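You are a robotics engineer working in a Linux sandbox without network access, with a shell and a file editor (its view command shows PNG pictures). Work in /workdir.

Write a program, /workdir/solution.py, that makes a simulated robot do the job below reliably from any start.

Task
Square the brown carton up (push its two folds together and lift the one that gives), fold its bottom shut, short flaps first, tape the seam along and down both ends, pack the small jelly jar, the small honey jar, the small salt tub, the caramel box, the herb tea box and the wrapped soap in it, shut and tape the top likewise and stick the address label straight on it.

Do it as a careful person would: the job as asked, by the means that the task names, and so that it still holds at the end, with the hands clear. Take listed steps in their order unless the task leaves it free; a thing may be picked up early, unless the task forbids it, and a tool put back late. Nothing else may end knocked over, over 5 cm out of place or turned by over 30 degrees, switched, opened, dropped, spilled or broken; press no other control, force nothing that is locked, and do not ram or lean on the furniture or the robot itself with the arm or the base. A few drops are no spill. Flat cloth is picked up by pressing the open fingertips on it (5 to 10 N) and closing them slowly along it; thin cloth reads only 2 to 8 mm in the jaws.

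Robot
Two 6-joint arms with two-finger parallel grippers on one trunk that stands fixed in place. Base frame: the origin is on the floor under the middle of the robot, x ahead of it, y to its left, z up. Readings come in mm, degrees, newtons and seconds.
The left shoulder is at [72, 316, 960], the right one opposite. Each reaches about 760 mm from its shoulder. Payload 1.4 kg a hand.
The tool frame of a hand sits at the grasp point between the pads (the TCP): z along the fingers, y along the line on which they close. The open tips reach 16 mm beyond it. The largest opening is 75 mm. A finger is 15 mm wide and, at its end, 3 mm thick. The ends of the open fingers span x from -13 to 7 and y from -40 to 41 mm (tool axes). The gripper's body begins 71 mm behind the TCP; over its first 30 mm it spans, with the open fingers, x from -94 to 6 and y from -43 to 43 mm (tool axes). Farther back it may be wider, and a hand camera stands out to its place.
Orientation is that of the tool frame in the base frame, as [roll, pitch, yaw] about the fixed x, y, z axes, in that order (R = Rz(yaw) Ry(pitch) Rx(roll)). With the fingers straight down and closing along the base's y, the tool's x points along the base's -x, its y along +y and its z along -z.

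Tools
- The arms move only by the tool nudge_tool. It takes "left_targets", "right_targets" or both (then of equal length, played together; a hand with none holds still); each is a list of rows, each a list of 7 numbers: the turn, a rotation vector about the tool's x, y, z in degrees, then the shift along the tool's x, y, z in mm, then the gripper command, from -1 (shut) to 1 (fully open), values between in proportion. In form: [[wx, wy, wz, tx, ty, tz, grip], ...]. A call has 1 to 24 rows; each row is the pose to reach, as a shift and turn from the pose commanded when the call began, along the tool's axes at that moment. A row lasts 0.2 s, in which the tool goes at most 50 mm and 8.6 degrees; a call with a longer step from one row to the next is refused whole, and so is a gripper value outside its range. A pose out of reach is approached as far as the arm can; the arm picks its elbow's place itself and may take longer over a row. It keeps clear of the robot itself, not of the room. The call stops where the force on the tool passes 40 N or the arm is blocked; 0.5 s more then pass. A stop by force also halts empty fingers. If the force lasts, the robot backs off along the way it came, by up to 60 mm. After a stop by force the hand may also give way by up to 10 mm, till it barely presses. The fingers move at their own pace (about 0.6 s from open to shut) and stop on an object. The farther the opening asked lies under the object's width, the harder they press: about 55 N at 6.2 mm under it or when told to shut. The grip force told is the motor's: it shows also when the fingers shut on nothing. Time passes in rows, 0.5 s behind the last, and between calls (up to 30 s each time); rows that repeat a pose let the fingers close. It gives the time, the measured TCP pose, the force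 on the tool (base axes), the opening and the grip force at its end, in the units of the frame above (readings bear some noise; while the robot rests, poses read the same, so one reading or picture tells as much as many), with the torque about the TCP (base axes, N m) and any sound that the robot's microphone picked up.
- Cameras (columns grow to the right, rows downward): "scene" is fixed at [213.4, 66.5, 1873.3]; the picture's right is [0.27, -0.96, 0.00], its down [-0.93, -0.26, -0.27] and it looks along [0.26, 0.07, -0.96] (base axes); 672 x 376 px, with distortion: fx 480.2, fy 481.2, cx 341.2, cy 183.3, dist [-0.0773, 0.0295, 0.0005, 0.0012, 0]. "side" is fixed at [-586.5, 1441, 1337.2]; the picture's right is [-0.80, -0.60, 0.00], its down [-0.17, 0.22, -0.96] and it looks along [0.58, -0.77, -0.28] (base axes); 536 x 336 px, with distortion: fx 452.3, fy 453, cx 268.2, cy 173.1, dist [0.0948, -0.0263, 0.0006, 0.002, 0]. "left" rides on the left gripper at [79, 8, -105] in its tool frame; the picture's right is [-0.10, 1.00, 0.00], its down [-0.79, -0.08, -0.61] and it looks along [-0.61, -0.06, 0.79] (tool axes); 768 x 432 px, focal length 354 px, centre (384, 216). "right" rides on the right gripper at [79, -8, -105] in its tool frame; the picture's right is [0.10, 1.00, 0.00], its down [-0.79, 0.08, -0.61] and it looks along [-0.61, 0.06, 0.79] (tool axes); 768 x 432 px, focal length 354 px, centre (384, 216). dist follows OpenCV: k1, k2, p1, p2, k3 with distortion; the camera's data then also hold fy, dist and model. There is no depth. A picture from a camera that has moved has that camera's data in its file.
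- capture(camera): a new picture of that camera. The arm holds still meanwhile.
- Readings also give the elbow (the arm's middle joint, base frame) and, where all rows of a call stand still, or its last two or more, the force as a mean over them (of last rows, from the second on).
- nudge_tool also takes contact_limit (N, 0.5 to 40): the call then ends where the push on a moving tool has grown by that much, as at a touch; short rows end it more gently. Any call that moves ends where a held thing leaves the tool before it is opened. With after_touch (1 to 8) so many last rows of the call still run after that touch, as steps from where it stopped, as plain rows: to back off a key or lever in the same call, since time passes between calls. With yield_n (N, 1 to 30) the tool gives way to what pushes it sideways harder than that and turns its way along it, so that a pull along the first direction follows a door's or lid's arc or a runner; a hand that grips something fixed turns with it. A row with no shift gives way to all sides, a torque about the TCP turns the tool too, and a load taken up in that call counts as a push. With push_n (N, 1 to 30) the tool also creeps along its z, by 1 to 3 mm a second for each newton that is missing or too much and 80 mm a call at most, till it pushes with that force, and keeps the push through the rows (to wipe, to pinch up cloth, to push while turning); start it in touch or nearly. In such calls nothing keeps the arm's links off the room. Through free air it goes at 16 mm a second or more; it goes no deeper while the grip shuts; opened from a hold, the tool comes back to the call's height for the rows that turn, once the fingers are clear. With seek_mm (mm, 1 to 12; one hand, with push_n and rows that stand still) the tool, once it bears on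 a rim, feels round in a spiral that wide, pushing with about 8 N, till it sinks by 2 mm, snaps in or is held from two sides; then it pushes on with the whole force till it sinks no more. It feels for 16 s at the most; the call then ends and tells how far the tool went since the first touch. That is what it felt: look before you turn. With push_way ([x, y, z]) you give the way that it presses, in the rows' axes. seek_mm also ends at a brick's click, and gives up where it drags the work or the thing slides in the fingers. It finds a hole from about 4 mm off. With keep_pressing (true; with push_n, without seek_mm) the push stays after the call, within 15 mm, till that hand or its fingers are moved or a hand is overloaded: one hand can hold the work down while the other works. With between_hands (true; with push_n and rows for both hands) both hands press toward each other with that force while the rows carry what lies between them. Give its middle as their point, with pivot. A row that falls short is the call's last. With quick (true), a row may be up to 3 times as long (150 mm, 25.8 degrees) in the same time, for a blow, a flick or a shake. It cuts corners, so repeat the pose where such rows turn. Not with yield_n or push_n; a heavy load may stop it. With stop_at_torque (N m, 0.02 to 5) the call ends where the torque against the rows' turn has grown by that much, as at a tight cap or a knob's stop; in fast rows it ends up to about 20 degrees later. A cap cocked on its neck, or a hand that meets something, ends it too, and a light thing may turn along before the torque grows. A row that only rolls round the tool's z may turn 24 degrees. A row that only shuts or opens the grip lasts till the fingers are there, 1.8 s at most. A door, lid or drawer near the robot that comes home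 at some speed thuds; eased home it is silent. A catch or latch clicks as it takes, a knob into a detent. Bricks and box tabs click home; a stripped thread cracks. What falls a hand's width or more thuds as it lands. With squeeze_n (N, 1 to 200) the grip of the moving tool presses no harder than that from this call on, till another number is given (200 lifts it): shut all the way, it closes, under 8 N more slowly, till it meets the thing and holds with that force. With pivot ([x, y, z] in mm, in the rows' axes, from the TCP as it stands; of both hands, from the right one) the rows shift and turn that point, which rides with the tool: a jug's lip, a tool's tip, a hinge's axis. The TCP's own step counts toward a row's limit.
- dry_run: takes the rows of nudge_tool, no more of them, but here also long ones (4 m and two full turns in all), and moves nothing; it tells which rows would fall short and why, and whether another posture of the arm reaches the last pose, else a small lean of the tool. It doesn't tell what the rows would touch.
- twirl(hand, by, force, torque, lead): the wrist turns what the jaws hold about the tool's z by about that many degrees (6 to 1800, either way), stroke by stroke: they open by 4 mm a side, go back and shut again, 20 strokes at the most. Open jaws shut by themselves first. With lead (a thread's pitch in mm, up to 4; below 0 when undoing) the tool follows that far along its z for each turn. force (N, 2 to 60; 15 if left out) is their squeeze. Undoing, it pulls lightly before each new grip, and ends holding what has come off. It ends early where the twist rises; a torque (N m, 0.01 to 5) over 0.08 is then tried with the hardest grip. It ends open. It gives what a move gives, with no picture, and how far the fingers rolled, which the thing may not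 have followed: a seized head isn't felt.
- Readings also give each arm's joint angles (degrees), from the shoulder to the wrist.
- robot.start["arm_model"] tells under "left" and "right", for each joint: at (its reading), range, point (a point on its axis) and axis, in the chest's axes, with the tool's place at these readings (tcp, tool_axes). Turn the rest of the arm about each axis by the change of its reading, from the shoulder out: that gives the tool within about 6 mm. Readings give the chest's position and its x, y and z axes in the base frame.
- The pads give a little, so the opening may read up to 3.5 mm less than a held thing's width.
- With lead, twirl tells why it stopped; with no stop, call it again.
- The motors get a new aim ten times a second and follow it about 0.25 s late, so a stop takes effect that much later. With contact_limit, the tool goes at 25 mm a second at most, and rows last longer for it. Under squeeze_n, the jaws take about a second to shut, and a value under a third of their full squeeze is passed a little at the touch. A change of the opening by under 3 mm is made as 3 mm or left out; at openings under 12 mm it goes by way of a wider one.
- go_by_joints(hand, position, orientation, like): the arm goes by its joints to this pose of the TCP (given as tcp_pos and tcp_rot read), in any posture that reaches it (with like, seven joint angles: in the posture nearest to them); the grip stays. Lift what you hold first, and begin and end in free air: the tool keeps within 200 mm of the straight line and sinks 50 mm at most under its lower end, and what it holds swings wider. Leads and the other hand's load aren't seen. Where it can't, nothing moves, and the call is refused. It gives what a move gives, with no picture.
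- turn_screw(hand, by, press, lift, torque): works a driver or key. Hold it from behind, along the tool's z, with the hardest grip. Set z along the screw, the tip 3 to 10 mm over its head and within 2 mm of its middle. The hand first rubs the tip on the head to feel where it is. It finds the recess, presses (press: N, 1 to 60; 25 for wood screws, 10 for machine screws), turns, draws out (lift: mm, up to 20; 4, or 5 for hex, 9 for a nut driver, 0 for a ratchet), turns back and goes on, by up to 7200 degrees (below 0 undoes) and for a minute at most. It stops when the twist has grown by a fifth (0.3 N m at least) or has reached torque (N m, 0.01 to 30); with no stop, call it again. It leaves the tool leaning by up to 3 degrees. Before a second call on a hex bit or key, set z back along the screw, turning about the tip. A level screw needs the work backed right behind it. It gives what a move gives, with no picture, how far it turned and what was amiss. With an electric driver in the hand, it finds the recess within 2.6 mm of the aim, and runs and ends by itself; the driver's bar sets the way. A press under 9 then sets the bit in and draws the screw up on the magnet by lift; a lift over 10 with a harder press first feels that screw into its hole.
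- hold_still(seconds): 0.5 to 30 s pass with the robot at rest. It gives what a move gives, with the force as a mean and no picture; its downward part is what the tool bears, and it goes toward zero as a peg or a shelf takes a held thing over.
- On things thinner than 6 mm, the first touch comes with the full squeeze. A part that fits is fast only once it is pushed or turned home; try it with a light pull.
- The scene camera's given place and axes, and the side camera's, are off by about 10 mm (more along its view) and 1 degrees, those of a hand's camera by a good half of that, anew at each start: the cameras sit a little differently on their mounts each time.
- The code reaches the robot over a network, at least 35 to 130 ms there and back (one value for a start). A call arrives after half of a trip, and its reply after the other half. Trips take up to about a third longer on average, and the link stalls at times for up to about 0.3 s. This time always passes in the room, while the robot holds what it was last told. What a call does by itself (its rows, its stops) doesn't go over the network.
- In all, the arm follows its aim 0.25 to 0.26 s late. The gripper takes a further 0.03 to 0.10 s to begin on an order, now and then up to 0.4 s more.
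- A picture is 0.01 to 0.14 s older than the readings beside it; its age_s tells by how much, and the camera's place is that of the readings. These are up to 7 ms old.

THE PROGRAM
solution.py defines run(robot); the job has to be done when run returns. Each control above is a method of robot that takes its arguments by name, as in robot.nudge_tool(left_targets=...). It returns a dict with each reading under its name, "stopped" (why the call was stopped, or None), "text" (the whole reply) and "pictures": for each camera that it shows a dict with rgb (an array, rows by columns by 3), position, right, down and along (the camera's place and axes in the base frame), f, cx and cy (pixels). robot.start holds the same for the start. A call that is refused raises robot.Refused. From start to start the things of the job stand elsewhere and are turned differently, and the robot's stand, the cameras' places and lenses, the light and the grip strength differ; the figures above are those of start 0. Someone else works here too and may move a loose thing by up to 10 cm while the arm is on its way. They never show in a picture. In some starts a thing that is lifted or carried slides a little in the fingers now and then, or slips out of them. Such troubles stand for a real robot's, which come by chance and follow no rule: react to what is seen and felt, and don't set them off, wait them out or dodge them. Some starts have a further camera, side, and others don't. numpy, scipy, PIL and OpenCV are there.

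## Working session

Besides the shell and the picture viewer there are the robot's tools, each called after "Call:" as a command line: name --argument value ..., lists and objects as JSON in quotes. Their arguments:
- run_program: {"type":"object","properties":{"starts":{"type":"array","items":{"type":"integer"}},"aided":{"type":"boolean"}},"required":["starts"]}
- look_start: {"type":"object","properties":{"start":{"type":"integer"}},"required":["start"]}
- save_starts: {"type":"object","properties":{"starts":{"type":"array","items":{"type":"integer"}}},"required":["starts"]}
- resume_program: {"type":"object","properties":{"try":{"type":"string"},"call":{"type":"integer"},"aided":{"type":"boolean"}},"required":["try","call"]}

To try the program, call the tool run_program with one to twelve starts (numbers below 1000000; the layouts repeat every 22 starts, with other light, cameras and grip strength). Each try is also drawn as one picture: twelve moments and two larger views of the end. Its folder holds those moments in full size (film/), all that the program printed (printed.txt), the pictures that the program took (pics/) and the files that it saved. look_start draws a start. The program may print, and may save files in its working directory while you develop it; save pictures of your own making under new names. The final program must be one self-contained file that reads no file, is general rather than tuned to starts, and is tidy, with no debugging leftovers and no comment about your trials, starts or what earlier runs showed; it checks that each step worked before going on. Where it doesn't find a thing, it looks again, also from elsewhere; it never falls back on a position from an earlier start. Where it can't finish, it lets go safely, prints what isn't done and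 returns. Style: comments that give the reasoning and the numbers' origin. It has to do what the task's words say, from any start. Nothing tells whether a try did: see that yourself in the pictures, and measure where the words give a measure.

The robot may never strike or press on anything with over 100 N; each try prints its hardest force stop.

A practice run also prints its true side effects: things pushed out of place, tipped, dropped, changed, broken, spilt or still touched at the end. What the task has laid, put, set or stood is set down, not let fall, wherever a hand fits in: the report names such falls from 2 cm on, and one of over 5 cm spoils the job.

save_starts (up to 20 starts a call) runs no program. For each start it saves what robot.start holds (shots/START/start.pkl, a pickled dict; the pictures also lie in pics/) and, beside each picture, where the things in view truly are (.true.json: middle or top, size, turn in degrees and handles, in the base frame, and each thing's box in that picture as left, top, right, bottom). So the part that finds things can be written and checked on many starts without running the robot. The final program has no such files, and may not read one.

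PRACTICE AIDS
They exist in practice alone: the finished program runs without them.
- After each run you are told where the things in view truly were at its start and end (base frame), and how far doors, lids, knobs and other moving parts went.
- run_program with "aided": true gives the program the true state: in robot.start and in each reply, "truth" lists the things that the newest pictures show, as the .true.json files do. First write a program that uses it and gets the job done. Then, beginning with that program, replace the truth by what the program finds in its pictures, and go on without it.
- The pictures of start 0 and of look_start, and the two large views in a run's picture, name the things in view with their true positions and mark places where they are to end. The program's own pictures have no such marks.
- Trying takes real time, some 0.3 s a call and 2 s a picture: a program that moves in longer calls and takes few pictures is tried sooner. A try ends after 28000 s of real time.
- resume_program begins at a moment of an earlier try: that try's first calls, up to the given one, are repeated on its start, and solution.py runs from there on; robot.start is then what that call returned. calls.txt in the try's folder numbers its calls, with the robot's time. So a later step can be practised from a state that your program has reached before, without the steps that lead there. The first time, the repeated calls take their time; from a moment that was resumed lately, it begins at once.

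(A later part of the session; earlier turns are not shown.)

```bash
cd /workdir && ls && wc -l src/*.py dev/*.py && cat runs/060_start1/log.txt | tail -60
```

```text
build.py
chk.py
dev
mont.py
pics
runs
shots
solution.py
src
start0
v
   210 src/a_geom.py
   283 src/b_arm.py
   306 src/c_see.py
   310 src/d_things.py
   102 src/e_survey.py
   101 src/f_carry.py
   203 src/g_open.py
   178 src/h_fold.py
   204 src/i_tape.py
    36 dev/cal1.py
    25 dev/cal2.py
    21 dev/cam.py
   152 dev/core.py
    43 dev/design.py
    45 dev/ex.py
    47 dev/fl2.py
    48 dev/fl3.py
    47 dev/fl4.py
    98 dev/flaps.py
    58 dev/fold.py
    99 dev/hooks.py
    15 dev/id1.py
    18 dev/id2.py
     8 dev/id3.py
   140 dev/job.py
    49 dev/kin.py
    28 dev/lay.py
   106 dev/lib.py
     6 dev/m.py
    82 dev/off.py
    90 dev/opt.py
    46 dev/path.py
    49 dev/pnp1.py
    23 dev/s1.py
    13 dev/s2.py
    19 dev/sil.py
    15 dev/sv.py
    15 dev/t1.py
     7 dev/t2.py
    15 dev/t3.py
    23 dev/t4.py
    20 dev/tips.py
    40 dev/tp.py
    19 dev/vw.py
  3462 total
restored /workdir/runs/059_start1/ck_stand.key
CKPT stand call 114 t 178
#115 t180 go<stand | l [359 135 874] e[-2 -1 -1] f[ 2.2 -0.5 -3. ] g45
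    saw carton [489.   6. -99.  92.   2.   0.   0.  -1.] moved 2 sup 0.79/425 sc 0.00 cpu 0.3 err None  c [488, 1, 722] yaw -100.0 tilt 0; cin [444, 8, 798] yaw -100.0 tilt None; bb=-0 fb=0 lb=-0 rb=-0 lt=0 bw=88 lw=92
#119 t182 stand<s_stand | l [363 138 757] e[-1  1 -3] f[-3.   1.3  4.5] g45
#120 t183 stand<s_stand | l [406 130 750] e[ 0 -1  0] f[ 3.5 -0.4 -2.6] g45
#121 t184 stand<s_stand | l [407 131 750] e[1 0 1] f[ 3.7 -0.9 -3.5] g3
#123 t191 stand<s_stand | l [350 -21 962] e[ 0 -1  4] f[-0.2  1.1  0.9] g3
#124 t192 stand<s_stand | l [351 -22 957] e[ 1 -1 12] f[ 0.9 -1.4 -1.1] g3
#125 t193 stand<s_stand | l [351 -22 957] e[0 0 0] f[0.1 1.  1.3] g3
CKPT fold call 125 t 193
#126 t196 go<fold_far | r [ 599  -98 1017] e[2 2 4] f[ 1.   0.3 -1. ] g0
    saw carton [467. -31. -30.  92.  -2.   0.  -1.   0.] moved 3 sup 0.82/125 sc 0.00 cpu 0.2 err None  c [436, -100, 847] yaw -30.0 tilt 90; cin [474, -34, 891] yaw -30.0 tilt None; bb=-1 fb=0 lb=-0 rb=-0 bw=87 lw=93 rw=93
#129 t197 fold_far<fold | r [ 597 -103  953] e[ 1  1 -3] f[-0.2 -0.2  1. ] g0
#130 t200 fold_far<fold | r [526 -65 909] e[13 -5 15] f[ 1.2  1.8 -8.3] g0 | l [345 -18 957] e[-6  3  0] f[ 1.2 -0.5  0.6] g3
      TRUE  c [427, -94, 847] yaw -30.0 tilt 90; cin [465, -28, 891] yaw -30.0 tilt None; bb=-1 fb=-1 lb=2 rb=78 bw=87 lw=93 rw=93
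#132 t202 fold_far<fold | r [580 -96 906] e[ 1 -2 -1] f[-0.2  0.1 -0.3] g0 | l [347 -20 957] e[-4  2  1] f[ 1.1 -0.2  0.9] g3
#133 t203 fold_near<fold | l [350 -21 959] e[-1  0  2] f[0.6 0.3 0.9] g38
#134 t204 lift<fold_near | l [ 351  -22 1006] e[ 0 -1 -1] f[0.5 1.3 1.7] g38
#135 t207 fold_near<fold | l [380  80 988] e[ 0  0 -5] f[0.3 0.3 2.1] g75
#136 t209 fold_near<fold | l [386  76 952] e[ 0 -2  2] f[ 0.9 -0.2 -2.3] g75 | r [578 -95 884] e[-1 -1  1] f[ 1.7  1.  -3.5] g0
#137 t210 fold_near<fold | l [435  51 941] e[-1  0  1] f[ 3.  -1.  -1.6] g75 | r [578 -95 882] e[ 0 -1  0] f[-1.7  1.8 -5.4] g0
      TRUE  c [427, -96, 846] yaw -30.0 tilt 90; cin [465, -29, 891] yaw -30.0 tilt None; bb=-2 lb=44 rb=52 rt=-0 bw=94 lw=86 rw=86
#139 t212 fold_near<fold | l [451  41 912] e[10 -7 21] f[ 1.9 -2.  -9. ] g75 | r [577 -97 880] e[-1 -3 -2] f[ 0.8  0.7 -2.2] g0
      TRUE  c [429, -97, 846] yaw -30.0 tilt 90; cin [467, -31, 891] yaw -30.0 tilt None; bb=-1 lb=80 rb=53 rt=-0 bw=93 lw=87 rw=87
#141 t214 fold_near<fold | r [525 -61 908] e[11 -1 14] f[ 0.8  1.2 -5.9] g0
      TRUE  c [427, -97, 846] yaw -31.0 tilt 90; cin [466, -31, 891] yaw -31.0 tilt None; bb=-1 fb=-2 lb=80 rb=81 bw=93 lw=87 rw=87
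FAILED fold the short flaps did not fold
```

```bash
cd /workdir && cat src/h_fold.py && cat dev/m.py && cat dev/hooks.py
```

```text
# =====================================================================================
# Folding the four flaps that are on top. The empty carton slides at under 1 N, so one hand
# always takes up what the other pushes. Flaps spring back to about 0.6 of how far they went,
# which is why each is held until the next one lies over it.
# =====================================================================================
TORQUE = {'a': 0.27, 'n': 0.4}  # N m that bend a short and a long flap


def crease(carton, key):
    """The middle of a flap's crease, the way out of the carton there, and the way along the crease."""
    middle, half, axes = carton.panels(carton.x)[0][FLAPS.index(key)]
    run, up, out = axes.T
    return middle + up * half[1] - out * CARD / 2, out, run


def on_flap(carton, key, angle, radius, over=4, along=0):
    hinge, out, run = crease(carton, key)
    return hinge + radius * (Z * cosd(angle) - out * sind(angle)) + over * (out * cosd(angle) + Z * sind(angle)) + along * run


def slope(out, R):
    """How far the hand's outline leans over a flap that it pushes inward, from the vertical."""
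    roots = grid((-80, 2), (-26, 26), [-66]) @ R.T
    return np.degrees(np.arctan2(-roots @ out, roots[:, 2]).max())


def plough(carton, key, R, angle, along=0):
    """The fingertip's place and push with which the hand's outline holds a flap's edge at this angle."""
    out = crease(carton, key)[1]
    lean = max(slope(out, R), angle)
    radius = FLAP * cosd(lean - angle) if lean > angle else FLAP - 20
    return (on_flap(carton, key, angle, FLAP, along=along) - 20 * (Z * cosd(lean) - out * sind(lean)),
            -(out * cosd(lean) + Z * sind(lean)) * TORQUE[key[0]] * 1000 / radius)


def astride(carton, lean, twist=0):
    """Tool axes that close across the left long flap, which is bent in by `twist`, with the tips leant ahead."""
    _, out, run = crease(carton, 'n+')
    return frame((out * sind(twist) - Z * cosd(twist)) * cosd(lean) + run * sind(lean), out * cosd(twist) + Z * sind(twist))


def inner_tip(gap):
    return TIP - Y * (max(gap, 4) / 2 + 1.5)


def lift(bot, *arms, height=90):
    plans = {}
    for arm in arms:
        p, R = arm.aim
        plans[arm] = arm.plan([(p + Z * height, arm.reaching(R, p + Z * height), None, 0 * X)], step=30)
    bot.play(plans)


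def pusher(arm, carton, key, along, tilt, az, camera):
    """Tool axes, given against the seam's heading, for a push from over this flap's edge to where it lies flat."""
    return arm.reaching(leaning(tilt, carton.x[2] + az, carton.x[2] + camera), on_flap(carton, key, 0, 95, 22, along),
                        on_flap(carton, key, 90, 57, 0, along), point=TIP)


def fold_far(bot):
    """The right hand ploughs the far flap in while the left one holds the near flap. That also locks the walls square."""
    L, R, carton = bot.left, bot.right, bot.carton
    for strength in (1.05, 1.3, 1.6):
        A = pusher(R, carton, 'a+', 0, 40, 55, -96)
        bot.go(R, on_flap(carton, 'a+', 0, 120, 35), A, -1, point=TIP)
        follow(bot, carton, None, R)
        start = max(carton.x[4] - 3, -5)
        bot.move(R, plough(carton, 'a+', A, start - 10)[0] + Z * 3, A, point=TIP, step=25)
        ways = [(p, None, None, f * min(1, 0.3 + (angle - start) / 15) * strength)
                for angle in np.linspace(start, 94, 11) for p, f in [plough(carton, 'a+', A, angle)]]
        bot.play({R: R.plan(ways, TIP, rows=1), L: L.plan([(None, None, None, -0.6 * w[3] * LEVEL) for w in ways], rows=1)})
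        st(bot)
        rise = R.at(TIP)[2] - carton.top[2]
        bot.play({R: R.plan([(plough(carton, 'a+', A, 60)[0] + Z * 5, None, None, 0 * X), (hook(carton, A)[0] + Z * 25,)],
                            TIP, rows=2), L: L.plan([(None, None, None, 0 * X)], rows=3)})
        carton.expect(far=50 if rise < 12 else 25)
        if rise < 12:
            return
    raise Failed('the far flap did not fold')


def hook(carton, R):
    """The right fingertip's place and push as a backstop over the far crease."""
    hinge, out, _ = crease(carton, 'a+')
    lean = slope(out, R)
    return hinge + 3 * out + 2 * Z - 20 * (Z * cosd(lean) - out * sind(lean)), -3 * (out + Z * np.tan(np.radians(lean)))


def fold_near(bot):
    """The left hand stands astride the left long flap and sweeps the near flap down with its inner finger.

    The push is level and the hand nearly upright at first: a hand that leans into its push ducks and jams.
    """
    L, R, carton = bot.left, bot.right, bot.carton
    hinge, out, run = crease(carton, 'a-')
    hinge, tip = hinge + 14 * run, inner_tip(75)
    bot.move(L, grip=0)
    lift(bot, L, height=50)
    bot.move(L, hinge + out * 20 + Z * 100, astride(carton, 15), 1, point=tip, by_joints=True)
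    stop, hold = hook(carton, R.aim[1])
    bot.play({L: L.plan([(hinge + out * 14 + Z * 56,)], tip, rows=3), R: R.plan([(stop, None, None, 0.2 * hold)], TIP, rows=3)})
    # Inward and up from the crease (mm), lean, push inward and down (N), share of the backstop's push:
    steps = ((0, 56, 15, 2, 0, .6), (12, 55, 15, 3.5, 0, 1), (24, 53, 15, 3.5, .5, 1), (34, 50, 15, 3.5, 1, 1),
             (42, 46, 15, 3.3, 1.5, 1), (48, 36, 19, 3, 2.5, .9), (52, 24, 24, 2.5, 3.3, .7), (54, 12, 30, 1.7, 4, .5),
             (52, 2, 35, .8, 4.5, .3), (48, -3, 40, 0, 4.5, .2))
    for part in (steps[:5], steps[5:]):
        bot.play({L: L.plan([(hinge - out * d + Z * h, astride(carton, lean), None, -out * level - Z * down)
                             for d, h, lean, level, down, _ in part], tip, rows=1),
                  R: R.plan([(None, None, None, hold * step[5]) for step in part], TIP, rows=1)})
        st(bot)
    carton.expect(near=90)
    bot.play({R: R.plan([(stop + Z * 30, None, None, 0 * X), (on_flap(carton, 'a+', 55, 58, 10),),
                         (on_flap(carton, 'a+', 92, 55, 2), None, None, -3 * Z)], TIP, rows=2)})
    carton.expect(far=90)
    st(bot)
    if max(L.at(tip)[2], R.at(TIP)[2]) > carton.top[2] + 10:
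        raise Failed('the short flaps did not fold')


def twist_left(bot):
    """The left hand shuts on the left long flap and twists it in, until it keeps the short ones down by itself."""
    L, R, carton = bot.left, bot.right, bot.carton
    hinge, out, run = crease(carton, 'a-')
    spot, rows = hinge - out * 45 - Z * 2, []
    for gap, across, twist in ((62, 30, 3), (50, 44, 6), (40, 55, 8), (40, 55, 8), (33, 58, 16), (27, 61, 24), (20, 65, 32),
                               (13, 68, 41), (7, 70, 49), (0, 70, 57)):
        rows += L.plan([(spot + run * across, astride(carton, 40, twist), opening(gap), -5 * Z)], inner_tip(gap), rows=1)
    bot.play({L: rows})
    st(bot)
    carton.expect(left=57)
    lift(bot, R)
    bot.move(L, spot + run * 70, astride(carton, 40, 33), point=inner_tip(0))
    carton.expect(left=33, far=86)
    if not 1 < L.gap < 12:
        raise Failed('the long flap is not in the fingers')


def fold_long(bot):
    """Folds the right long flap against the left hand's hold, then the left one."""
    L, R, carton = bot.left, bot.right, bot.carton
    A, held_at, placed = pusher(R, carton, 'n-', 40, 20, 10, -146), L.pose(), carton.x.copy()
    bot.go(R, plough(carton, 'n-', A, 0, 40)[0] + Z * 35 + crease(carton, 'n-')[1] * 12, A, -1, point=TIP)
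    # Inward and up from the crease (mm), push inward and down (N):
    for part in (((-18, 60, 0, 0), (-10, 59, 3, 1.5), (2, 58, 5.5, 3), (14, 56, 6, 3.5), (26, 52, 6, 4)),
                 ((36, 46, 6, 4.5), (44, 38, 5.5, 5.5), (50, 28, 4.5, 6.5)), ((55, 16, 3, 7.5), (57, 5, 1.5, 9), (57, 0, 0, 14))):
        hinge, out, run = crease(carton, 'n-')
        ways = [(hinge + run * 40 - out * d + Z * h, None, None, -out * level - Z * down) for d, h, level, down in part]
        # The left hand answers as if it reached to where the push is: that takes up its torque too.
        bot.play({R: R.plan(ways, TIP, rows=1),
                  L: L.plan([(None, None, None, -0.85 * w[3] * LEVEL) for w in ways],
                            (hinge + run * 40 - L.aim[0]) @ L.aim[1], rows=1)})
        p, B = L.pose()  # the carton goes with the hand that holds it
        turn = rotvec(B @ held_at[1].T)[2]
        carton.x[:3] = (p + rot(Z, turn) @ (placed[:3] - held_at[0])) * LEVEL + Z * (placed[2] + turn)
        st(bot)
    carton.expect(right=92, left=28)
    bot.move(L, grip=opening(25), force=0 * X, rows=3)
    bot.move(L, L.aim[0] - L.aim[1][:, 2] * 70)
    A = pusher(L, carton, 'n+', -50, 50, 11, -158)
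    bot.go(L, plough(carton, 'n+', A, 28, -50)[0] + Z * 35 + crease(carton, 'n+')[1] * 8, A, -1, point=TIP)
    bot.play({L: L.plan([(p, None, None, f * min(1, (angle - 20) / 30)) for angle in (28, 40, 50, 60, 72, 84, 93)
                         for p, f in [plough(carton, 'n+', A, angle, -50)]], TIP, rows=1)})
    st(bot)
    down = max(arm.at(TIP)[2] for arm in bot.arms) < carton.top[2] + 14
    lift(bot, L, R)
    carton.expect(left=51, right=51, far=88, near=88)
    if not down:
        raise Failed('the long flaps did not fold')


def fold(bot):
    fold_far(bot)
    fold_near(bot)
    twist_left(bot)
    follow(bot, bot.carton, None)
    fold_long(bot)
    watch(bot, *bot.arms)
    follow(bot, bot.carton, None, *bot.arms)
def s_room(bot):
    choose_places(bot); LOG('places',bot.flat_place,bot.places); make_room(bot)
def s_stand(bot):
    stand(bot,'on flaps')
STEPS=[('survey',s_survey),('room',s_room),('drag',drag),('open',open_tube),('stand',s_stand),('fold',fold),('gun',take_gun),('tape',tape),('putgun',put_gun)]
def run(robot): stages(robot,STEPS)
# ---------------- dev hooks (never in the final file) ----------------
import pickle,glob,sys,time,os,json,traceback
np.set_printoptions(precision=1,suppress=True,linewidth=200)
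_log=open('log.txt','w',buffering=1) if os.path.basename(os.getcwd())[:3].isdigit() else sys.stdout
def LOG(*a): print(*a,file=_log)
DEV={'n':0,'truth':{},'tn':{},'pics':[]}
_call=Bot.call
def _c(self,name,**kw):
    r=_call(self,name,**kw); DEV['n']+=1
    if name=='capture':
        for t in r.get('truth',[]): DEV['truth'][t['name']]=t; DEV['tn'][t['name']]=DEV['n']
        DEV['pics'].append(dict(n=DEV['n'],cam=kw['camera'],pic={k:v for k,v in r['pictures'][kw['camera']].items() if k!='rgb'},r=dict({k:v for k,v in self.reading.items() if k not in('pictures','text','arm_model')},truth=r.get('truth',[])),
            arms={a.name:{k:(np.copy(getattr(a,k)) if k in('lag','error') else getattr(a,k)) for k in('lag','error','load','push','held')} for a in self.arms},scene_error=self.scene_error.copy(),stage=DEV.get('stage'),things=[(type(t).__name__,t.name,getattr(t,'state',None),None if t.x is None else np.copy(t.x)) for t in self.things]))
    ex=[l for l in r['text'].split('\n') if any(w in l for w in('heard','leant','out of reach','slip','left the'))]
    if r.get('stopped') or ex: LOG('   !',DEV['n'],r.get('stopped') or '',' '.join(ex)[:200])
    return r
Bot.call=_c
def _who():
    f=sys._getframe(2); o=[]
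    while f and len(o)<2:
        if f.f_code.co_name not in('move','move_both','play','_p','<listcomp>','<lambda>'): o.append(f'{f.f_code.co_name}')
        f=f.f_back
    return '<'.join(o)
_play=Bot.play
def _p(self,plans,**kw):
    clear={a:self.clearance(a,np.array([r[0] for r in pl]),(pl[-1][1]+1)*37.5,self.room+[b for t in self.things if t.x is not None and t.name in('instruction board','label') for b in t.blocks()],True).min() for a,pl in plans.items()}
    ok=_play(self,plans,**kw)
    LOG(f"#{DEV['n']} t{self.reading['clock']:.0f} {_who()}",*[f"| {a.name[0]} {a.at(TIP).round().astype(int)} e{(a.pose()[0]-a.aim[0]).round().astype(int)} f{a.felt(a.push[1] if a.push is not None else TIP).round(1)} g{a.gap:.0f}"+(f' CLEAR{clear[a]:.0f}' if clear[a]<5 else '') for a in plans])
    return ok
Bot.play=_p
NAMES={'herb tea box':'herb tea box','jelly jar':'small jelly jar','salt tub':'small salt tub','caramel box':'caramel box','honey jar':'small honey jar','soap':'wrapped soap','label':'address label','tape gun':'red tape gun'}
def err(t,T):
    u=T.get(NAMES.get(t.name))
    if t.name=='flat carton' and 'brown carton' in T: u=T['brown carton']; return t.x-np.r_[(V(*u['centre'])+toward(u['yaw'])*75)[:2],u['yaw']]
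    if u is None or t.x is None: return None
    if t.name=='tape gun': return np.r_[t.x[:2]-u['handles'][0][:2],wrap(t.x[2]-u['yaw'])]
    if t.name=='label': return np.r_[t.x[:2]-u['centre'][:2],wrap(t.x[2]-u['yaw']-90)]
    return np.r_[t.x[:2]-u['centre'][:2],0 if t.round else wrap(t.x[2]-u['yaw'],90 if 'tea' in t.name else 180)]
def ctruth(fresh=3):
    T={k:t for k,t in DEV['truth'].items() if DEV['tn'][k]>DEV['n']-fresh}; o=''
    for k in ('brown carton','brown carton inside'):
        if k in T: t=T[k]; o+=f" {k[6:7]}{k[13:15]} {[int(v) for v in t.get('centre',t.get('top'))]} yaw {t.get('yaw')} tilt {t.get('tilt')};"
    for k,t in sorted(T.items(),key=lambda kt:kt[0].split()[::-1]):
        if 'now' in t: o+=' '+''.join(w[0] for w in k.split()[2:4])+f"={t['now']:.0f}"
    return o
def st(bot,cam='scene'): bot.call('capture',camera=cam); LOG('      TRUE',ctruth(1))
def save(bot,name):
    robot,bot.robot,r=bot.robot,None,bot.reading; bot.reading=None
    pickle.dump((DEV['n'],r['clock'],r['left_tcp_pos'],r['right_tcp_pos'],DEV['truth']),open(f'ck_{name}.key','wb'))
    arms=[{k:v for k,v in a.__dict__.items() if k!='bot'} for a in bot.arms]
    def flat(v):
        if isinstance(v,Thing): return ('THING',id(v),type(v).__name__,{k:(('FN',x.__name__) if callable(x) else x) for k,x in v.__dict__.items()})
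        if isinstance(v,Arm): return ('ARM',v.name)
        return [flat(x) for x in v] if isinstance(v,list) else v
    pickle.dump((arms,{k:flat(v) for k,v in bot.__dict__.items() if k not in('left','right','arms','robot','reading')}),open(f'ck_{name}.pkl','wb'))
    bot.robot,bot.reading=robot,r; LOG(f'CKPT {name} call {DEV["n"]} t {r["clock"]:.0f}')
def load(bot,f):
    arms,rest_=pickle.load(open(f,'rb')); made={}
    for a,d in zip(bot.arms,arms): a.__dict__.update(d)
    def un(v):
        if isinstance(v,tuple) and len(v) and isinstance(v[0],str):
            if v[0]=='FN': return globals()[v[1]]
            if v[0]=='ARM': return getattr(bot,v[1])
            if v[0]=='THING':
                if v[1] not in made: t=made[v[1]]=object.__new__(globals()[v[2]]); t.__dict__.update({k:un(x) for k,x in v[3].items()})
                return made[v[1]]
        return [un(x) for x in v] if isinstance(v,list) else v
    bot.__dict__.update({k:un(v) for k,v in rest_.items()})
def restore(bot):
    r=bot.reading
    if r['clock']<1: return None
    for f in sorted(glob.glob('/workdir/runs/*/ck_*.key'))[::-1]:
        n,c,l,rr,T=pickle.load(open(f,'rb'))
        if abs(c-r['clock'])<.3 and norm(V(*l)-r['left_tcp_pos'])<1 and norm(V(*rr)-r['right_tcp_pos'])<1:
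            load(bot,f[:-3]+'pkl'); DEV['n']=n; DEV['truth']=T; DEV['tn']={k:-99 for k in T}; LOG('restored',f); return os.path.basename(f)[3:-4]
    raise Exception('no checkpoint')
def stages(robot,steps):
    bot=Bot(robot); at=restore(bot)
    try:
        for name,f in steps:
            if at and name!=at: continue
            at=None; DEV['stage']=name; save(bot,name); f(bot)
        save(bot,'end'); print('DONE',round(bot.reading['clock']))
    except Exception as e:
        LOG('FAILED',DEV['stage'],traceback.format_exc()[-900:] if not isinstance(e,Failed) else e); print('FAILED',DEV['stage'],repr(e)[:200])
    pickle.dump(DEV['pics'],open('pics.pkl','wb'))
def report(bot):
    for t in bot.things:
        e=err(t,DEV['truth']); LOG('   ',t.name,None if t.x is None else t.x.round(),'err',e,round(t.support,2),t.found)

_follow=follow
def follow(bot,thing,*cams):
    t0=time.process_time(); d=_follow(bot,thing,*cams)
    LOG(f'    saw {thing.name} {thing.x.round()} moved {d:.0f} sup {thing.support:.2f}/{thing.found} sc {getattr(thing,'score',0):.2f} cpu {time.process_time()-t0:.1f} err',err(thing,DEV['truth']),ctruth(len(cams)) if isinstance(thing,Carton) else ''); return d
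def s_survey(bot):
    survey(bot,look_round(bot)); report(bot); LOG('fence',bot.fence,'edge',bot.edge,bot.scene_error)
def gt(bot):
    bot.call('capture',camera='scene'); g=DEV['truth'].get('red tape gun'); c=bot.carton; _,a,n,_=c.placed(c.x); M=np.c_[a,n,Z]
    LOG('      roller',((bot.right.at(ROLLER_IN_HAND)-c.top)@M).round(),'f',(bot.right.felt(ROLLER_IN_HAND)@M).round(),'gun',{k:g[k] for k in('centre','yaw','tilt','handles') if k in g} if DEV['tn'].get('red tape gun')==DEV['n'] else '',ctruth(1))
```

```bash
cd /workdir && cat src/a_geom.py src/b_arm.py
```

```text
import cv2
import numpy as np
from scipy.spatial.transform import Rotation

# =====================================================================================
# Geometry. Lengths are in mm, angles in degrees, forces in N, all in the base frame.
# =====================================================================================
X, Y, Z = np.eye(3)
LEVEL = np.array([1.0, 1.0, 0.0])
TABLE = 720.0  # height of the packing table


class Failed(Exception):
    """A step could not be done or did not take."""


def V(*a):
    return np.array(a, float)


def norm(v):
    return np.linalg.norm(v, axis=-1)


def unit(v):
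    return np.asarray(v, float) / norm(v)[..., None]


def cosd(a):
    return np.cos(np.radians(a))


def sind(a):
    return np.sin(np.radians(a))


def wrap(a, period=360):
    return (a + period / 2) % period - period / 2


def heading(v):
    return np.degrees(np.arctan2(v[..., 1], v[..., 0]))


def toward(az):
    return np.stack([cosd(az), sind(az), 0 * np.asarray(az, float)], -1)


def rv(x):
    return Rotation.from_rotvec(np.radians(x)).as_matrix()


def rot(axis, deg):
    return rv(unit(axis) * deg)


def rotvec(R):
    return np.degrees(Rotation.from_matrix(R).as_rotvec())


def frame(z, y):
    """Tool axes with the fingers along z, closing as nearly along y as can be."""
    z = unit(z)
    y = unit(y - z * (y @ z))
    return np.c_[np.cross(y, z), y, z]


def tool(fwd=0, side=0, spin=0, yaw=0):
    """Fingers down, spun about themselves, then tips leant left, then ahead, then all yawed."""
    return rot(Z, yaw) @ rot(Y, -fwd) @ rot(X, side) @ rot(Z, spin) @ frame(-Z, Y)


def leaning(tilt, az, camera):
    """Fingers `tilt` off the vertical with their tips toward heading az, the camera toward the other heading."""
    z = toward(az) * sind(tilt) - Z * cosd(tilt)
    return frame(z, np.cross(z, toward(camera) + Z * (toward(camera) @ z) / cosd(tilt)))


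def block(middle, half, axes=np.eye(3)):
    return np.asarray(middle, float), np.asarray(half, float), axes


def block_distance(points, box):
    d = abs((points - box[0]) @ box[2]) - box[1]
    return norm(np.maximum(d, 0)) + np.minimum(d.max(-1), 0)


def distance(points, blocks):
    return np.min([block_distance(points, box) for box in blocks], 0)


def corners(box):
    signs = np.array([(i, j, k) for i in (-1, 1) for j in (-1, 1) for k in (-1, 1)])
    return box[0] + (signs * box[1]) @ box[2].T


def drum(middle, radius, z0, z1):
    ring = toward(np.arange(0, 360, 18)) * radius + middle * LEVEL
    return np.r_[ring + Z * z0, ring + Z * z1]


# =====================================================================================
# The arms. Link lengths and joint ranges are those of robot.start["arm_model"].
# `side` is -1 for the left arm and +1 for the right one, which is its mirror image.
# =====================================================================================
SHOULDER, UPPER, FORE, WRIST, FORE_BEND = 20.0, 264.0, 252.2, 74.0, 13.77
TCP = V(44, 0, 166.3)  # from the wrist's centre, in tool axes
Q_LO, Q_HI = V(-148, -88, 2, -88, 2, -118), V(173, 118, 175, 88, 178, 118)
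TIP = V(-3, 0, 16)  # the end of the shut fingers


def base(side):
    return V(60, -300 * side, 960)


def forward(side, q):
    """TCP, tool axes and the skeleton for joint angles q[..., 6]."""
    u = toward(side * q[..., 0])
    n = np.cross(Z, u)

    def ray(elevation):
        return cosd(elevation)[..., None] * u + sind(elevation)[..., None] * Z

    e = 90 - q[..., 1]
    S = base(side) + SHOULDER * u
    E = S + UPPER * ray(e)
    P = E + FORE * ray(e - q[..., 2] + FORE_BEND)
    d = ray(e - q[..., 2] - q[..., 3])
    W = P + WRIST * d
    x5 = np.cross(n, d)
    a5, a6 = side * (q[..., 4:5] - 90), side * q[..., 5:6]
    y5, z = n * cosd(a5) + d * sind(a5), d * cosd(a5) - n * sind(a5)
    R = np.stack([x5 * cosd(a6) + y5 * sind(a6), y5 * cosd(a6) - x5 * sind(a6), z], -1)
    return W + R @ TCP, R, (S, E, P, W, n, x5)


def inverse(side, p, R):
    """Joint angles (elbow up) and their margin to the nearest limit, below 0 if out of reach."""
    def dot(a, b):
        return (a * b).sum(-1)

    w = p - R @ TCP - base(side)
    az = heading(w)
    u = toward(az)
    n, z = np.cross(Z, u), R[..., 2]
    e = np.degrees(np.arctan2(z[..., 2], dot(z, u)))
    e = np.where(e > 90, e - 360, e)
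    d = cosd(e)[..., None] * u + sind(e)[..., None] * Z
    x5 = np.cross(n, d)
    a5 = np.degrees(np.arctan2(-dot(n, z), dot(d, z)))
    a6 = np.degrees(np.arctan2(-dot(x5, R[..., 1]), dot(x5, R[..., 0])))
    r, h = dot(w, u) - SHOULDER - WRIST * cosd(e), w[..., 2] - WRIST * sind(e)
    span = np.hypot(r, h)
    bend = np.degrees(np.arccos(np.clip((span ** 2 - UPPER ** 2 - FORE ** 2) / (2 * UPPER * FORE), -1, 1)))
    e1 = np.degrees(np.arctan2(h, r) + np.arctan2(FORE * sind(bend), UPPER + FORE * cosd(bend)))
    q = np.stack([side * az, 90 - e1, bend + FORE_BEND, wrap(e1 - bend - FORE_BEND - e),
                  90 + side * a5, side * a6], -1)
    # A nearly straight elbow may flip over, so the last 20 degrees count as out of reach.
    elbow = bend - 20 - np.maximum(0, span - UPPER - FORE)
    return q, np.minimum(np.minimum(q - Q_LO, Q_HI - q).min(-1), elbow)


def joint_axes(side, q):
    p, R, (S, E, P, W, n, x5) = forward(side, q)
    return np.array([side * Z, n, n, n, side * x5, side * R[:, 2]]), np.array([base(side), S, E, P, W, W]), p, R


def lever(side, q, point):
    """Joint torques (N m) per newton at a point given in tool axes: 6 x 3."""
    axes, origins, p, R = joint_axes(side, q)
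    return np.cross(axes, (p + R @ point - origins) / 1000)


def own_weight(side, q):
    """Joint torques from the links' weight. The masses are rough: only the pattern matters."""
    axes, o, _, R = joint_axes(side, q)
    torque = np.zeros(6)
    for kg, middle, k in ((1.2, (o[1] + o[2]) / 2, 2), (1.0, (o[2] + o[3]) / 2, 3),
                          (0.5, (o[3] + o[4]) / 2, 4), (0.8, o[4] + R @ V(10, 0, 60), 6)):
        torque[:k] += np.cross(axes[:k], (middle - o[:k]) / 1000) @ (-9.81 * kg * Z)
    return torque


FINGER_ENDS = [0, 1, 2, 9, 10, 11]  # the balls of hand_balls that are meant to touch things
HAND_BALLS = 24


def hand_balls(side, gap):
    """Balls (x, y, z, radius) that cover the fingers, their flared roots, the body and the camera."""
    g, balls = gap / 2, []
    for k in (1, -1):
        balls += [(-3, k * (g + 2), 10, 5), (-5, k * (g + 4), -3, 8), (-8, k * (g + 7), -20, 12),
                  (-25, k * (g + 8), -35, 13), (-8, k * (g + 12), -47, 15), (-42, k * (g + 12), -54, 15),
                  (-76, k * (g + 12), -56, 15), (-14, k * 25, -72, 20), (-74, k * 25, -72, 20)]
    balls += [(-44, 0, -100, 32), (-44, 0, -135, 32), (-44, 0, -166, 34),
              (82, -8 * side, -108, 20), (10, 0, -135, 8), (45, 0, -128, 8)]
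    return np.array(balls, float)


def arm_balls(side, q, gap, held=None):
    """Middles and radii of balls that cover the hand, the links and what the hand holds."""
    p, R, (S, E, P, W, _, x5) = forward(side, q)
    own = hand_balls(side, gap) if held is None else np.r_[hand_balls(side, gap), held]
    links = [W - 70 * x5, (W + P) / 2 - 30 * x5] + [P + (E - P) * t for t in (0, .2, .4, .6, .8, 1)] \
        + [E + (S - E) * t for t in (.2, .4, .6)]
    middles = np.concatenate([p[..., None, :] + np.einsum('...ij,kj->...ki', R, own[:, :3]),
                              np.stack(links, -2)], -2)
    return middles, np.r_[own[:, 3], 40, 38, 38, 36, 36, 36, 42, 52, 42, 36, 36]


# =====================================================================================
# Driving the arms. The joints are springs around their command, so a push is made by
# commanding the deflection that it needs, and is felt as the deflection that is left.
# =====================================================================================
STIFFNESS = V(80, 80, 80, 10, 10, 10)  # N m per radian
STICTION = V(.25, .6, .55, .42, .42, .42)  # degrees that a joint stops short of its command
PLAY = V(.1, .07, .03, .05, .06, .06)  # degrees that a link trails its motor

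# An arm's error against its readings: joint offsets, flex (degrees per N m), the shift and
# the tilt of its foot, the shift and the turn of its camera. Usual values and their spread:
OFFSET, FLEX, FOOT, TILT, CAM_SHIFT, CAM_TURN = (slice(0, 6), slice(6, 12), slice(12, 15), slice(15, 17),
                                                 slice(17, 20), slice(20, 23))
USUAL_ERROR = np.r_[0, -.5, .5, 0, 0, 0, [.08] * 3, [.65] * 3, 0, 0, 1, 0, -.8, [0] * 6]
ERROR_SPREAD = np.r_[.8, 1, 1, 2.3, 2, 2, [.04] * 3, [.3] * 3, 3, 3, 2, .3, .3, [5] * 3, [.5] * 3]


def opening(mm):
    """The gripper command for this gap."""
    return mm / 37.5 - 1


class Arm:
    def __init__(self, bot, name):
        self.bot, self.name, self.side = bot, name, -1 if name == 'left' else 1
        self.usual, self.spread = USUAL_ERROR.copy(), ERROR_SPREAD.copy()
        self.error = self.usual.copy()
        # The readings are true to some mm with the hand upright over the middle of its work.
        self.home_q = inverse(self.side, V(450, -200 * self.side, 780), tool())[0]
        self.home_torque = own_weight(self.side, self.home_q)
        self.load = None  # the weight in hand (N) and its middle in tool axes
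        self.held = None  # balls that cover the thing in hand
        self.grip, self.push, self.lag = 1.0, None, np.zeros(6)
        self.recalibrate()
        self.resync()

    @property
    def gap(self):
        return self.bot.reading[self.name + '_finger_gap']

    def joints(self):
        """The motors' angles, from the pose reading, which has the finer steps."""
        r = self.bot.reading
        R = Rotation.from_euler('xyz', r[self.name + '_tcp_rot'], degrees=True).as_matrix()
        return inverse(self.side, V(*r[self.name + '_tcp_pos']), R)[0]

    def foot(self, error):
        """The tilt and the shift that take the ideal arm to the real one."""
        T = rv(np.r_[error[TILT], 0])
        bent = self.home_q + error[OFFSET] + error[FLEX] * self.home_torque
        return T, forward(self.side, self.home_q)[0] + error[FOOT] - T @ forward(self.side, bent)[0]

    def recalibrate(self):
        self.tilt, self.shift = self.foot(self.error)
        self.bias = self.error[OFFSET] + self.error[FLEX] * self.home_torque

    def resync(self):
        """After a stop, the controller's command is where the arm stands."""
        q = self.joints()
        self.push, self.lag = None, np.zeros(6)
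        self.command, self.goal, self.aim = q + self.deflection(q, None), q, self.pose()

    def burden(self, q, push):
        """Joint torques from the load in hand and from the push (force, point) being made."""
        torque = np.zeros(6)
        if self.load:
            torque -= lever(self.side, q, self.load[1]) @ Z * self.load[0]
        if push is not None:
            torque -= lever(self.side, q, push[1]) @ push[0]
        return torque

    def deflection(self, q, push):
        return -np.degrees(self.burden(q, push) / STIFFNESS)

    def torque(self, q, push=None):
        return own_weight(self.side, q) + self.burden(q, push)

    def real(self, q, push=None):
        """The true pose at these motor angles."""
        p, R, _ = forward(self.side, q + self.error[OFFSET] + self.error[FLEX] * self.torque(q, push))
        return self.tilt @ p + self.shift, self.tilt @ R

    def pose(self):
        return self.real(self.joints() - PLAY * self.lag / STICTION, self.push)

    def at(self, point):
        p, R = self.pose()
        return p + R @ point

    def reach(self, p, R):
        """Motor angles for true poses, without the change of flex, and their margin to the limits."""
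        q, margin = inverse(self.side, (p - self.shift) @ self.tilt, self.tilt.T @ R)
        q = q - self.bias
        return q, np.minimum(margin, np.minimum(q - Q_LO, Q_HI - q).min(-1))

    def motors(self, p, R, push=None):
        q, margin = self.reach(p, R)
        return q - self.error[FLEX] * (self.torque(q, push) - self.home_torque), margin

    def reaching(self, R, *places, point=0 * X):
        """These tool axes, leant outward as little as gives the joints 6 degrees to spare at all the places."""
        axis = np.cross(places[0] - base(self.side), Z)
        return max((rot(axis, lean) @ R for lean in range(0, 50, 3)),
                   key=lambda A: min(6, *(self.reach(p - A @ point, A)[1] for p in places)))

    def balls(self, q=None, gap=None):
        q = self.goal if q is None else q
        middles, radii = arm_balls(self.side, q + self.bias, (self.grip + 1) * 37.5 if gap is None else gap, self.held)
        return middles @ self.tilt.T + self.shift, radii

    def detours(self, q):
        """q itself, and postures near it with the hand drawn up, back or out."""
        p, R, _ = forward(self.side, q)
        out = unit((p - base(self.side)) * LEVEL)
        aside = np.cross(out, Z) * self.side
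        found = [q]
        for d in (Z * 50, Z * 100, Z * 170, -R[:, 2] * 50, -R[:, 2] * 100, Z * 90 - out * 70, Z * 150 - out * 120,
                  Z * 110 + aside * 110):
            x = q
            for _ in range(4):  # damped least squares, in which a degree counts as 1.2 mm
                axes, origins, p1, R1 = joint_axes(self.side, x)
                M = np.c_[np.radians(np.cross(axes, p1 - origins)), axes * 1.2]
                x = x + np.linalg.solve(M @ M.T + 0.5 * np.eye(6), M @ np.r_[p + d - p1, rotvec(R @ R1.T) * 1.2])
                x = np.clip(x, np.maximum(Q_LO + 6, V(-180, -180, 40, -180, -180, -180)), Q_HI - 6)
            found.append(x)
        return np.array(found)

    def felt(self, point=TIP):
        """The force that the hand exerts at this point of the tool."""
        q = self.joints()
        torque = np.radians(self.command - q - self.deflection(q, None)) * STIFFNESS
        trust = 1 / (np.radians(STICTION) * STIFFNESS)
        return np.linalg.lstsq(lever(self.side, q, point) * trust[:, None], torque * trust, rcond=None)[0]

    def plan(self, ways, point=0 * X, step=44, turn=7.8, rows=None, by_joints=False):
        """Rows along waypoints (where `point` of the tool goes, tool axes, grip, push there).

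        What a waypoint leaves out, or gives as None, stays as it was.
        """
        (p0, R0), grip, push, out = self.aim, self.grip, self.push, []
        for way in ways:
            to, R, new_grip, force = (*way, None, None, None)[:4]
            R = R0 if R is None else R
            start = p0 + R0 @ point
            to = start if to is None else to
            p, spin = to - R @ point, rotvec(R0.T @ R)
            grip = grip if new_grip is None else new_grip
            before = 0 * X if push is None else push[0]
            push = push if force is None else (force, point if point.any() else TIP)
            (qa, _), (qb, margin) = self.motors(p0, R0), self.motors(p, R)
            if margin < -8:
                raise Failed(f'the {self.name} hand cannot reach {to.round()}')
            count = rows or max(1, int(np.ceil(max(norm(to - start) / step, norm(p - p0) / step, norm(spin) / turn,
                                                   abs(qb - qa).max() / turn * by_joints))))
            for t in np.arange(1, count + 1) / count:
                now = None if push is None else (before + (push[0] - before) * t, push[1])
                Rt = R0 @ rv(spin * t)
                q = qa + (qb - qa) * t if by_joints else self.motors(start + (to - start) * t - Rt @ point, Rt, now)[0]
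                out.append((q, grip, now, (p, R)))
            p0, R0 = p, R
        return out


class Bot:
    def __init__(self, robot):
        self.robot, self.reading = robot, robot.start
        self.left, self.right = self.arms = Arm(self, 'left'), Arm(self, 'right')
        self.scene_error = np.zeros(6)
        self.heard = ''
        # The plate that carries both shoulders; the controller refuses to come near it.
        self.room = [block((42, 0, 872), (140, 430, 38))]
        self.things = []

    def other(self, arm):
        return self.right if arm is self.left else self.left

    def call(self, name, **arguments):
        reply = getattr(self.robot, name)(**arguments)
        if 'left_tcp_pos' in reply:
            self.reading = reply
        self.heard += ' '.join(line for line in reply['text'].split('\n') if 'heard' in line)
        return reply

    def look(self, arm=None):
        """A new picture from this hand, or from the scene camera."""
        name = arm.name if arm else 'scene'
        return View(self.call('capture', camera=name)['pictures'][name], self, arm)

    def play(self, plans, **options):
        """Plays the arms' rows together. Tells whether they ran to their end."""
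        count = max(map(len, plans.values()))
        commands = {}
        for arm, plan in plans.items():
            commands[arm] = []
            for q, grip, push, aim in plan + plan[-1:] * (count - len(plan)):
                arm.lag = np.clip(arm.lag + q - arm.goal, -STICTION, STICTION)
                command = np.clip(q + arm.deflection(q, push) + arm.lag * (1 + PLAY / STICTION), Q_LO + 1.5, Q_HI - 1.5)
                command[2] = max(command[2], FORE_BEND + 16)
                commands[arm].append((command, grip))
                arm.goal, arm.grip, arm.push, arm.aim = q, grip, push, aim
        rows, last = {arm: [] for arm in plans}, {arm: arm.command for arm in plans}
        for i in range(count):
            parts = 1  # a row may go 50 mm and 8.6 degrees
            for arm in plans:
                p, R, _ = forward(arm.side, np.array([last[arm], commands[arm][i][0]]))
                parts = max(parts, int(np.ceil(max(norm(p[1] - p[0]) / 46, norm(rotvec(R[0].T @ R[1])) / 8))))
            for arm in plans:
                q, grip = commands[arm][i]
                rows[arm] += [(last[arm] + (q - last[arm]) * j / parts, grip) for j in range(1, parts + 1)]
                last[arm] = q
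        for i in range(0, len(rows[arm]), 24):
            targets = {}
            for arm in plans:
                p0, R0, _ = forward(arm.side, arm.command)
                chunk = rows[arm][i:i + 24]
                p, R, _ = forward(arm.side, np.array([q for q, _ in chunk]))
                targets[arm.name + '_targets'] = np.c_[rotvec(R0.T @ R), (p - p0) @ R0, [g for _, g in chunk]].tolist()
                arm.command = chunk[-1][0]
            reply = self.call('nudge_tool', **targets, **options)
            short = [arm for arm in plans
                     if reply['stopped'] or any(k.startswith(arm.name) and 'out of reach' in k for k in reply)]
            for arm in short:
                arm.resync()
            if short:
                return False
        return True

    def move(self, arm, to=None, R=None, grip=None, force=None, **how):
        return self.play({arm: arm.plan([(to, R, grip, force)], **how)})

    def move_both(self, left, right, **how):
        """Both hands go to their waypoints in step."""
        ways = dict(zip(self.arms, (left, right)))
        how.setdefault('rows', max(len(arm.plan([way], **how)) for arm, way in ways.items()))
        return self.play({arm: arm.plan([way], **how) for arm, way in ways.items()})

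    def obstacles(self, *spared):
        return self.room + [b for t in self.things if t not in spared and t.x is not None for b in t.blocks()]

    def clearance(self, arm, q, gap, blocks, touching=False, other=None):
        """How near the arm comes to anything at q[..., 6]. The finger ends may be meant to touch."""
        middles, radii = arm.balls(q, gap)
        d = middles[..., 2] - TABLE
        for box in blocks:
            d = np.minimum(d, block_distance(middles, box))
        if touching:
            d[..., FINGER_ENDS] = 99
        for middle, radius in zip(*(other or self.other(arm).balls())):
            d = np.minimum(d, norm(middles - middle) - radius - 10)
        return (d - radii).min(-1)

    def rate(self, arm, tcps, Rs, gap, blocks, room=20, touching=True, other=None, weight=1):
        """Merit of hand poses [choice, step]: their clearance up to `room` mm and their margin up to 15 degrees."""
        q, margin = arm.reach(tcps, np.broadcast_to(Rs, tcps.shape + (3,)))
        merit = np.minimum(margin.min(-1), 15) - 100 * (margin.min(-1) < 2)
        within = merit > -50
        merit[within] += weight * np.minimum(self.clearance(arm, q[within], gap, blocks, touching, other).min(-1), room)
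        return merit

    def route(self, arm, to, R, grip=None, point=0 * X, spared=()):
        """Rows to a pose, by way of the two detours that keep best clear of everything (30 mm if they can)."""
        grip = arm.grip if grip is None else grip
        gap, blocks = (max(grip, arm.grip) + 1) * 37.5, self.obstacles(*spared)
        goal, margin = arm.reach(to - R @ point, R)
        if margin < -5:
            raise Failed(f'the {arm.name} hand cannot reach {to.round()}')

        def cost(qa, qb, count):
            q = qa[..., None, :] + (qb - qa)[..., None, :] * np.linspace(0, 1, count)[:, None]
            p, Rs, _ = forward(arm.side, q)
            turn = np.arccos(np.clip(((Rs[..., 1:, :, :] * Rs[..., :-1, :, :]).sum((-1, -2)) - 1) / 2, -1, 1))
            rows = np.maximum(norm(np.diff(p, axis=-2)) / 44, np.degrees(turn) / 7.8).sum(-1)
            near = np.maximum(0, 30 - self.clearance(arm, q, gap, blocks))
            return rows * (1 + (near ** 2 / 60 + 3 * np.maximum(0, near - 24)).mean(-1)) + 0.3 * (rows > 0.01)

        outs, ins = arm.detours(arm.reach(*arm.aim)[0]), arm.detours(goal)
        total = cost(outs[0], outs, 5)[:, None] + cost(outs[:, None], ins[None], 12) + cost(ins, goal, 5)
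        i, j = np.unravel_index(total.argmin(), total.shape)
        ways = [arm.real(q) for q in [outs[i]] * bool(i) + [ins[j]] * bool(j)] + [(to - R @ point, R)]
        return arm.plan([(*way, grip, 0 * X) for way in ways], by_joints=True)

    def go(self, arm, to, R, grip=None, **how):
        if not self.play({arm: self.route(arm, to, R, grip, **how)}):
            raise Failed(f'the {arm.name} arm was stopped on its way')
```

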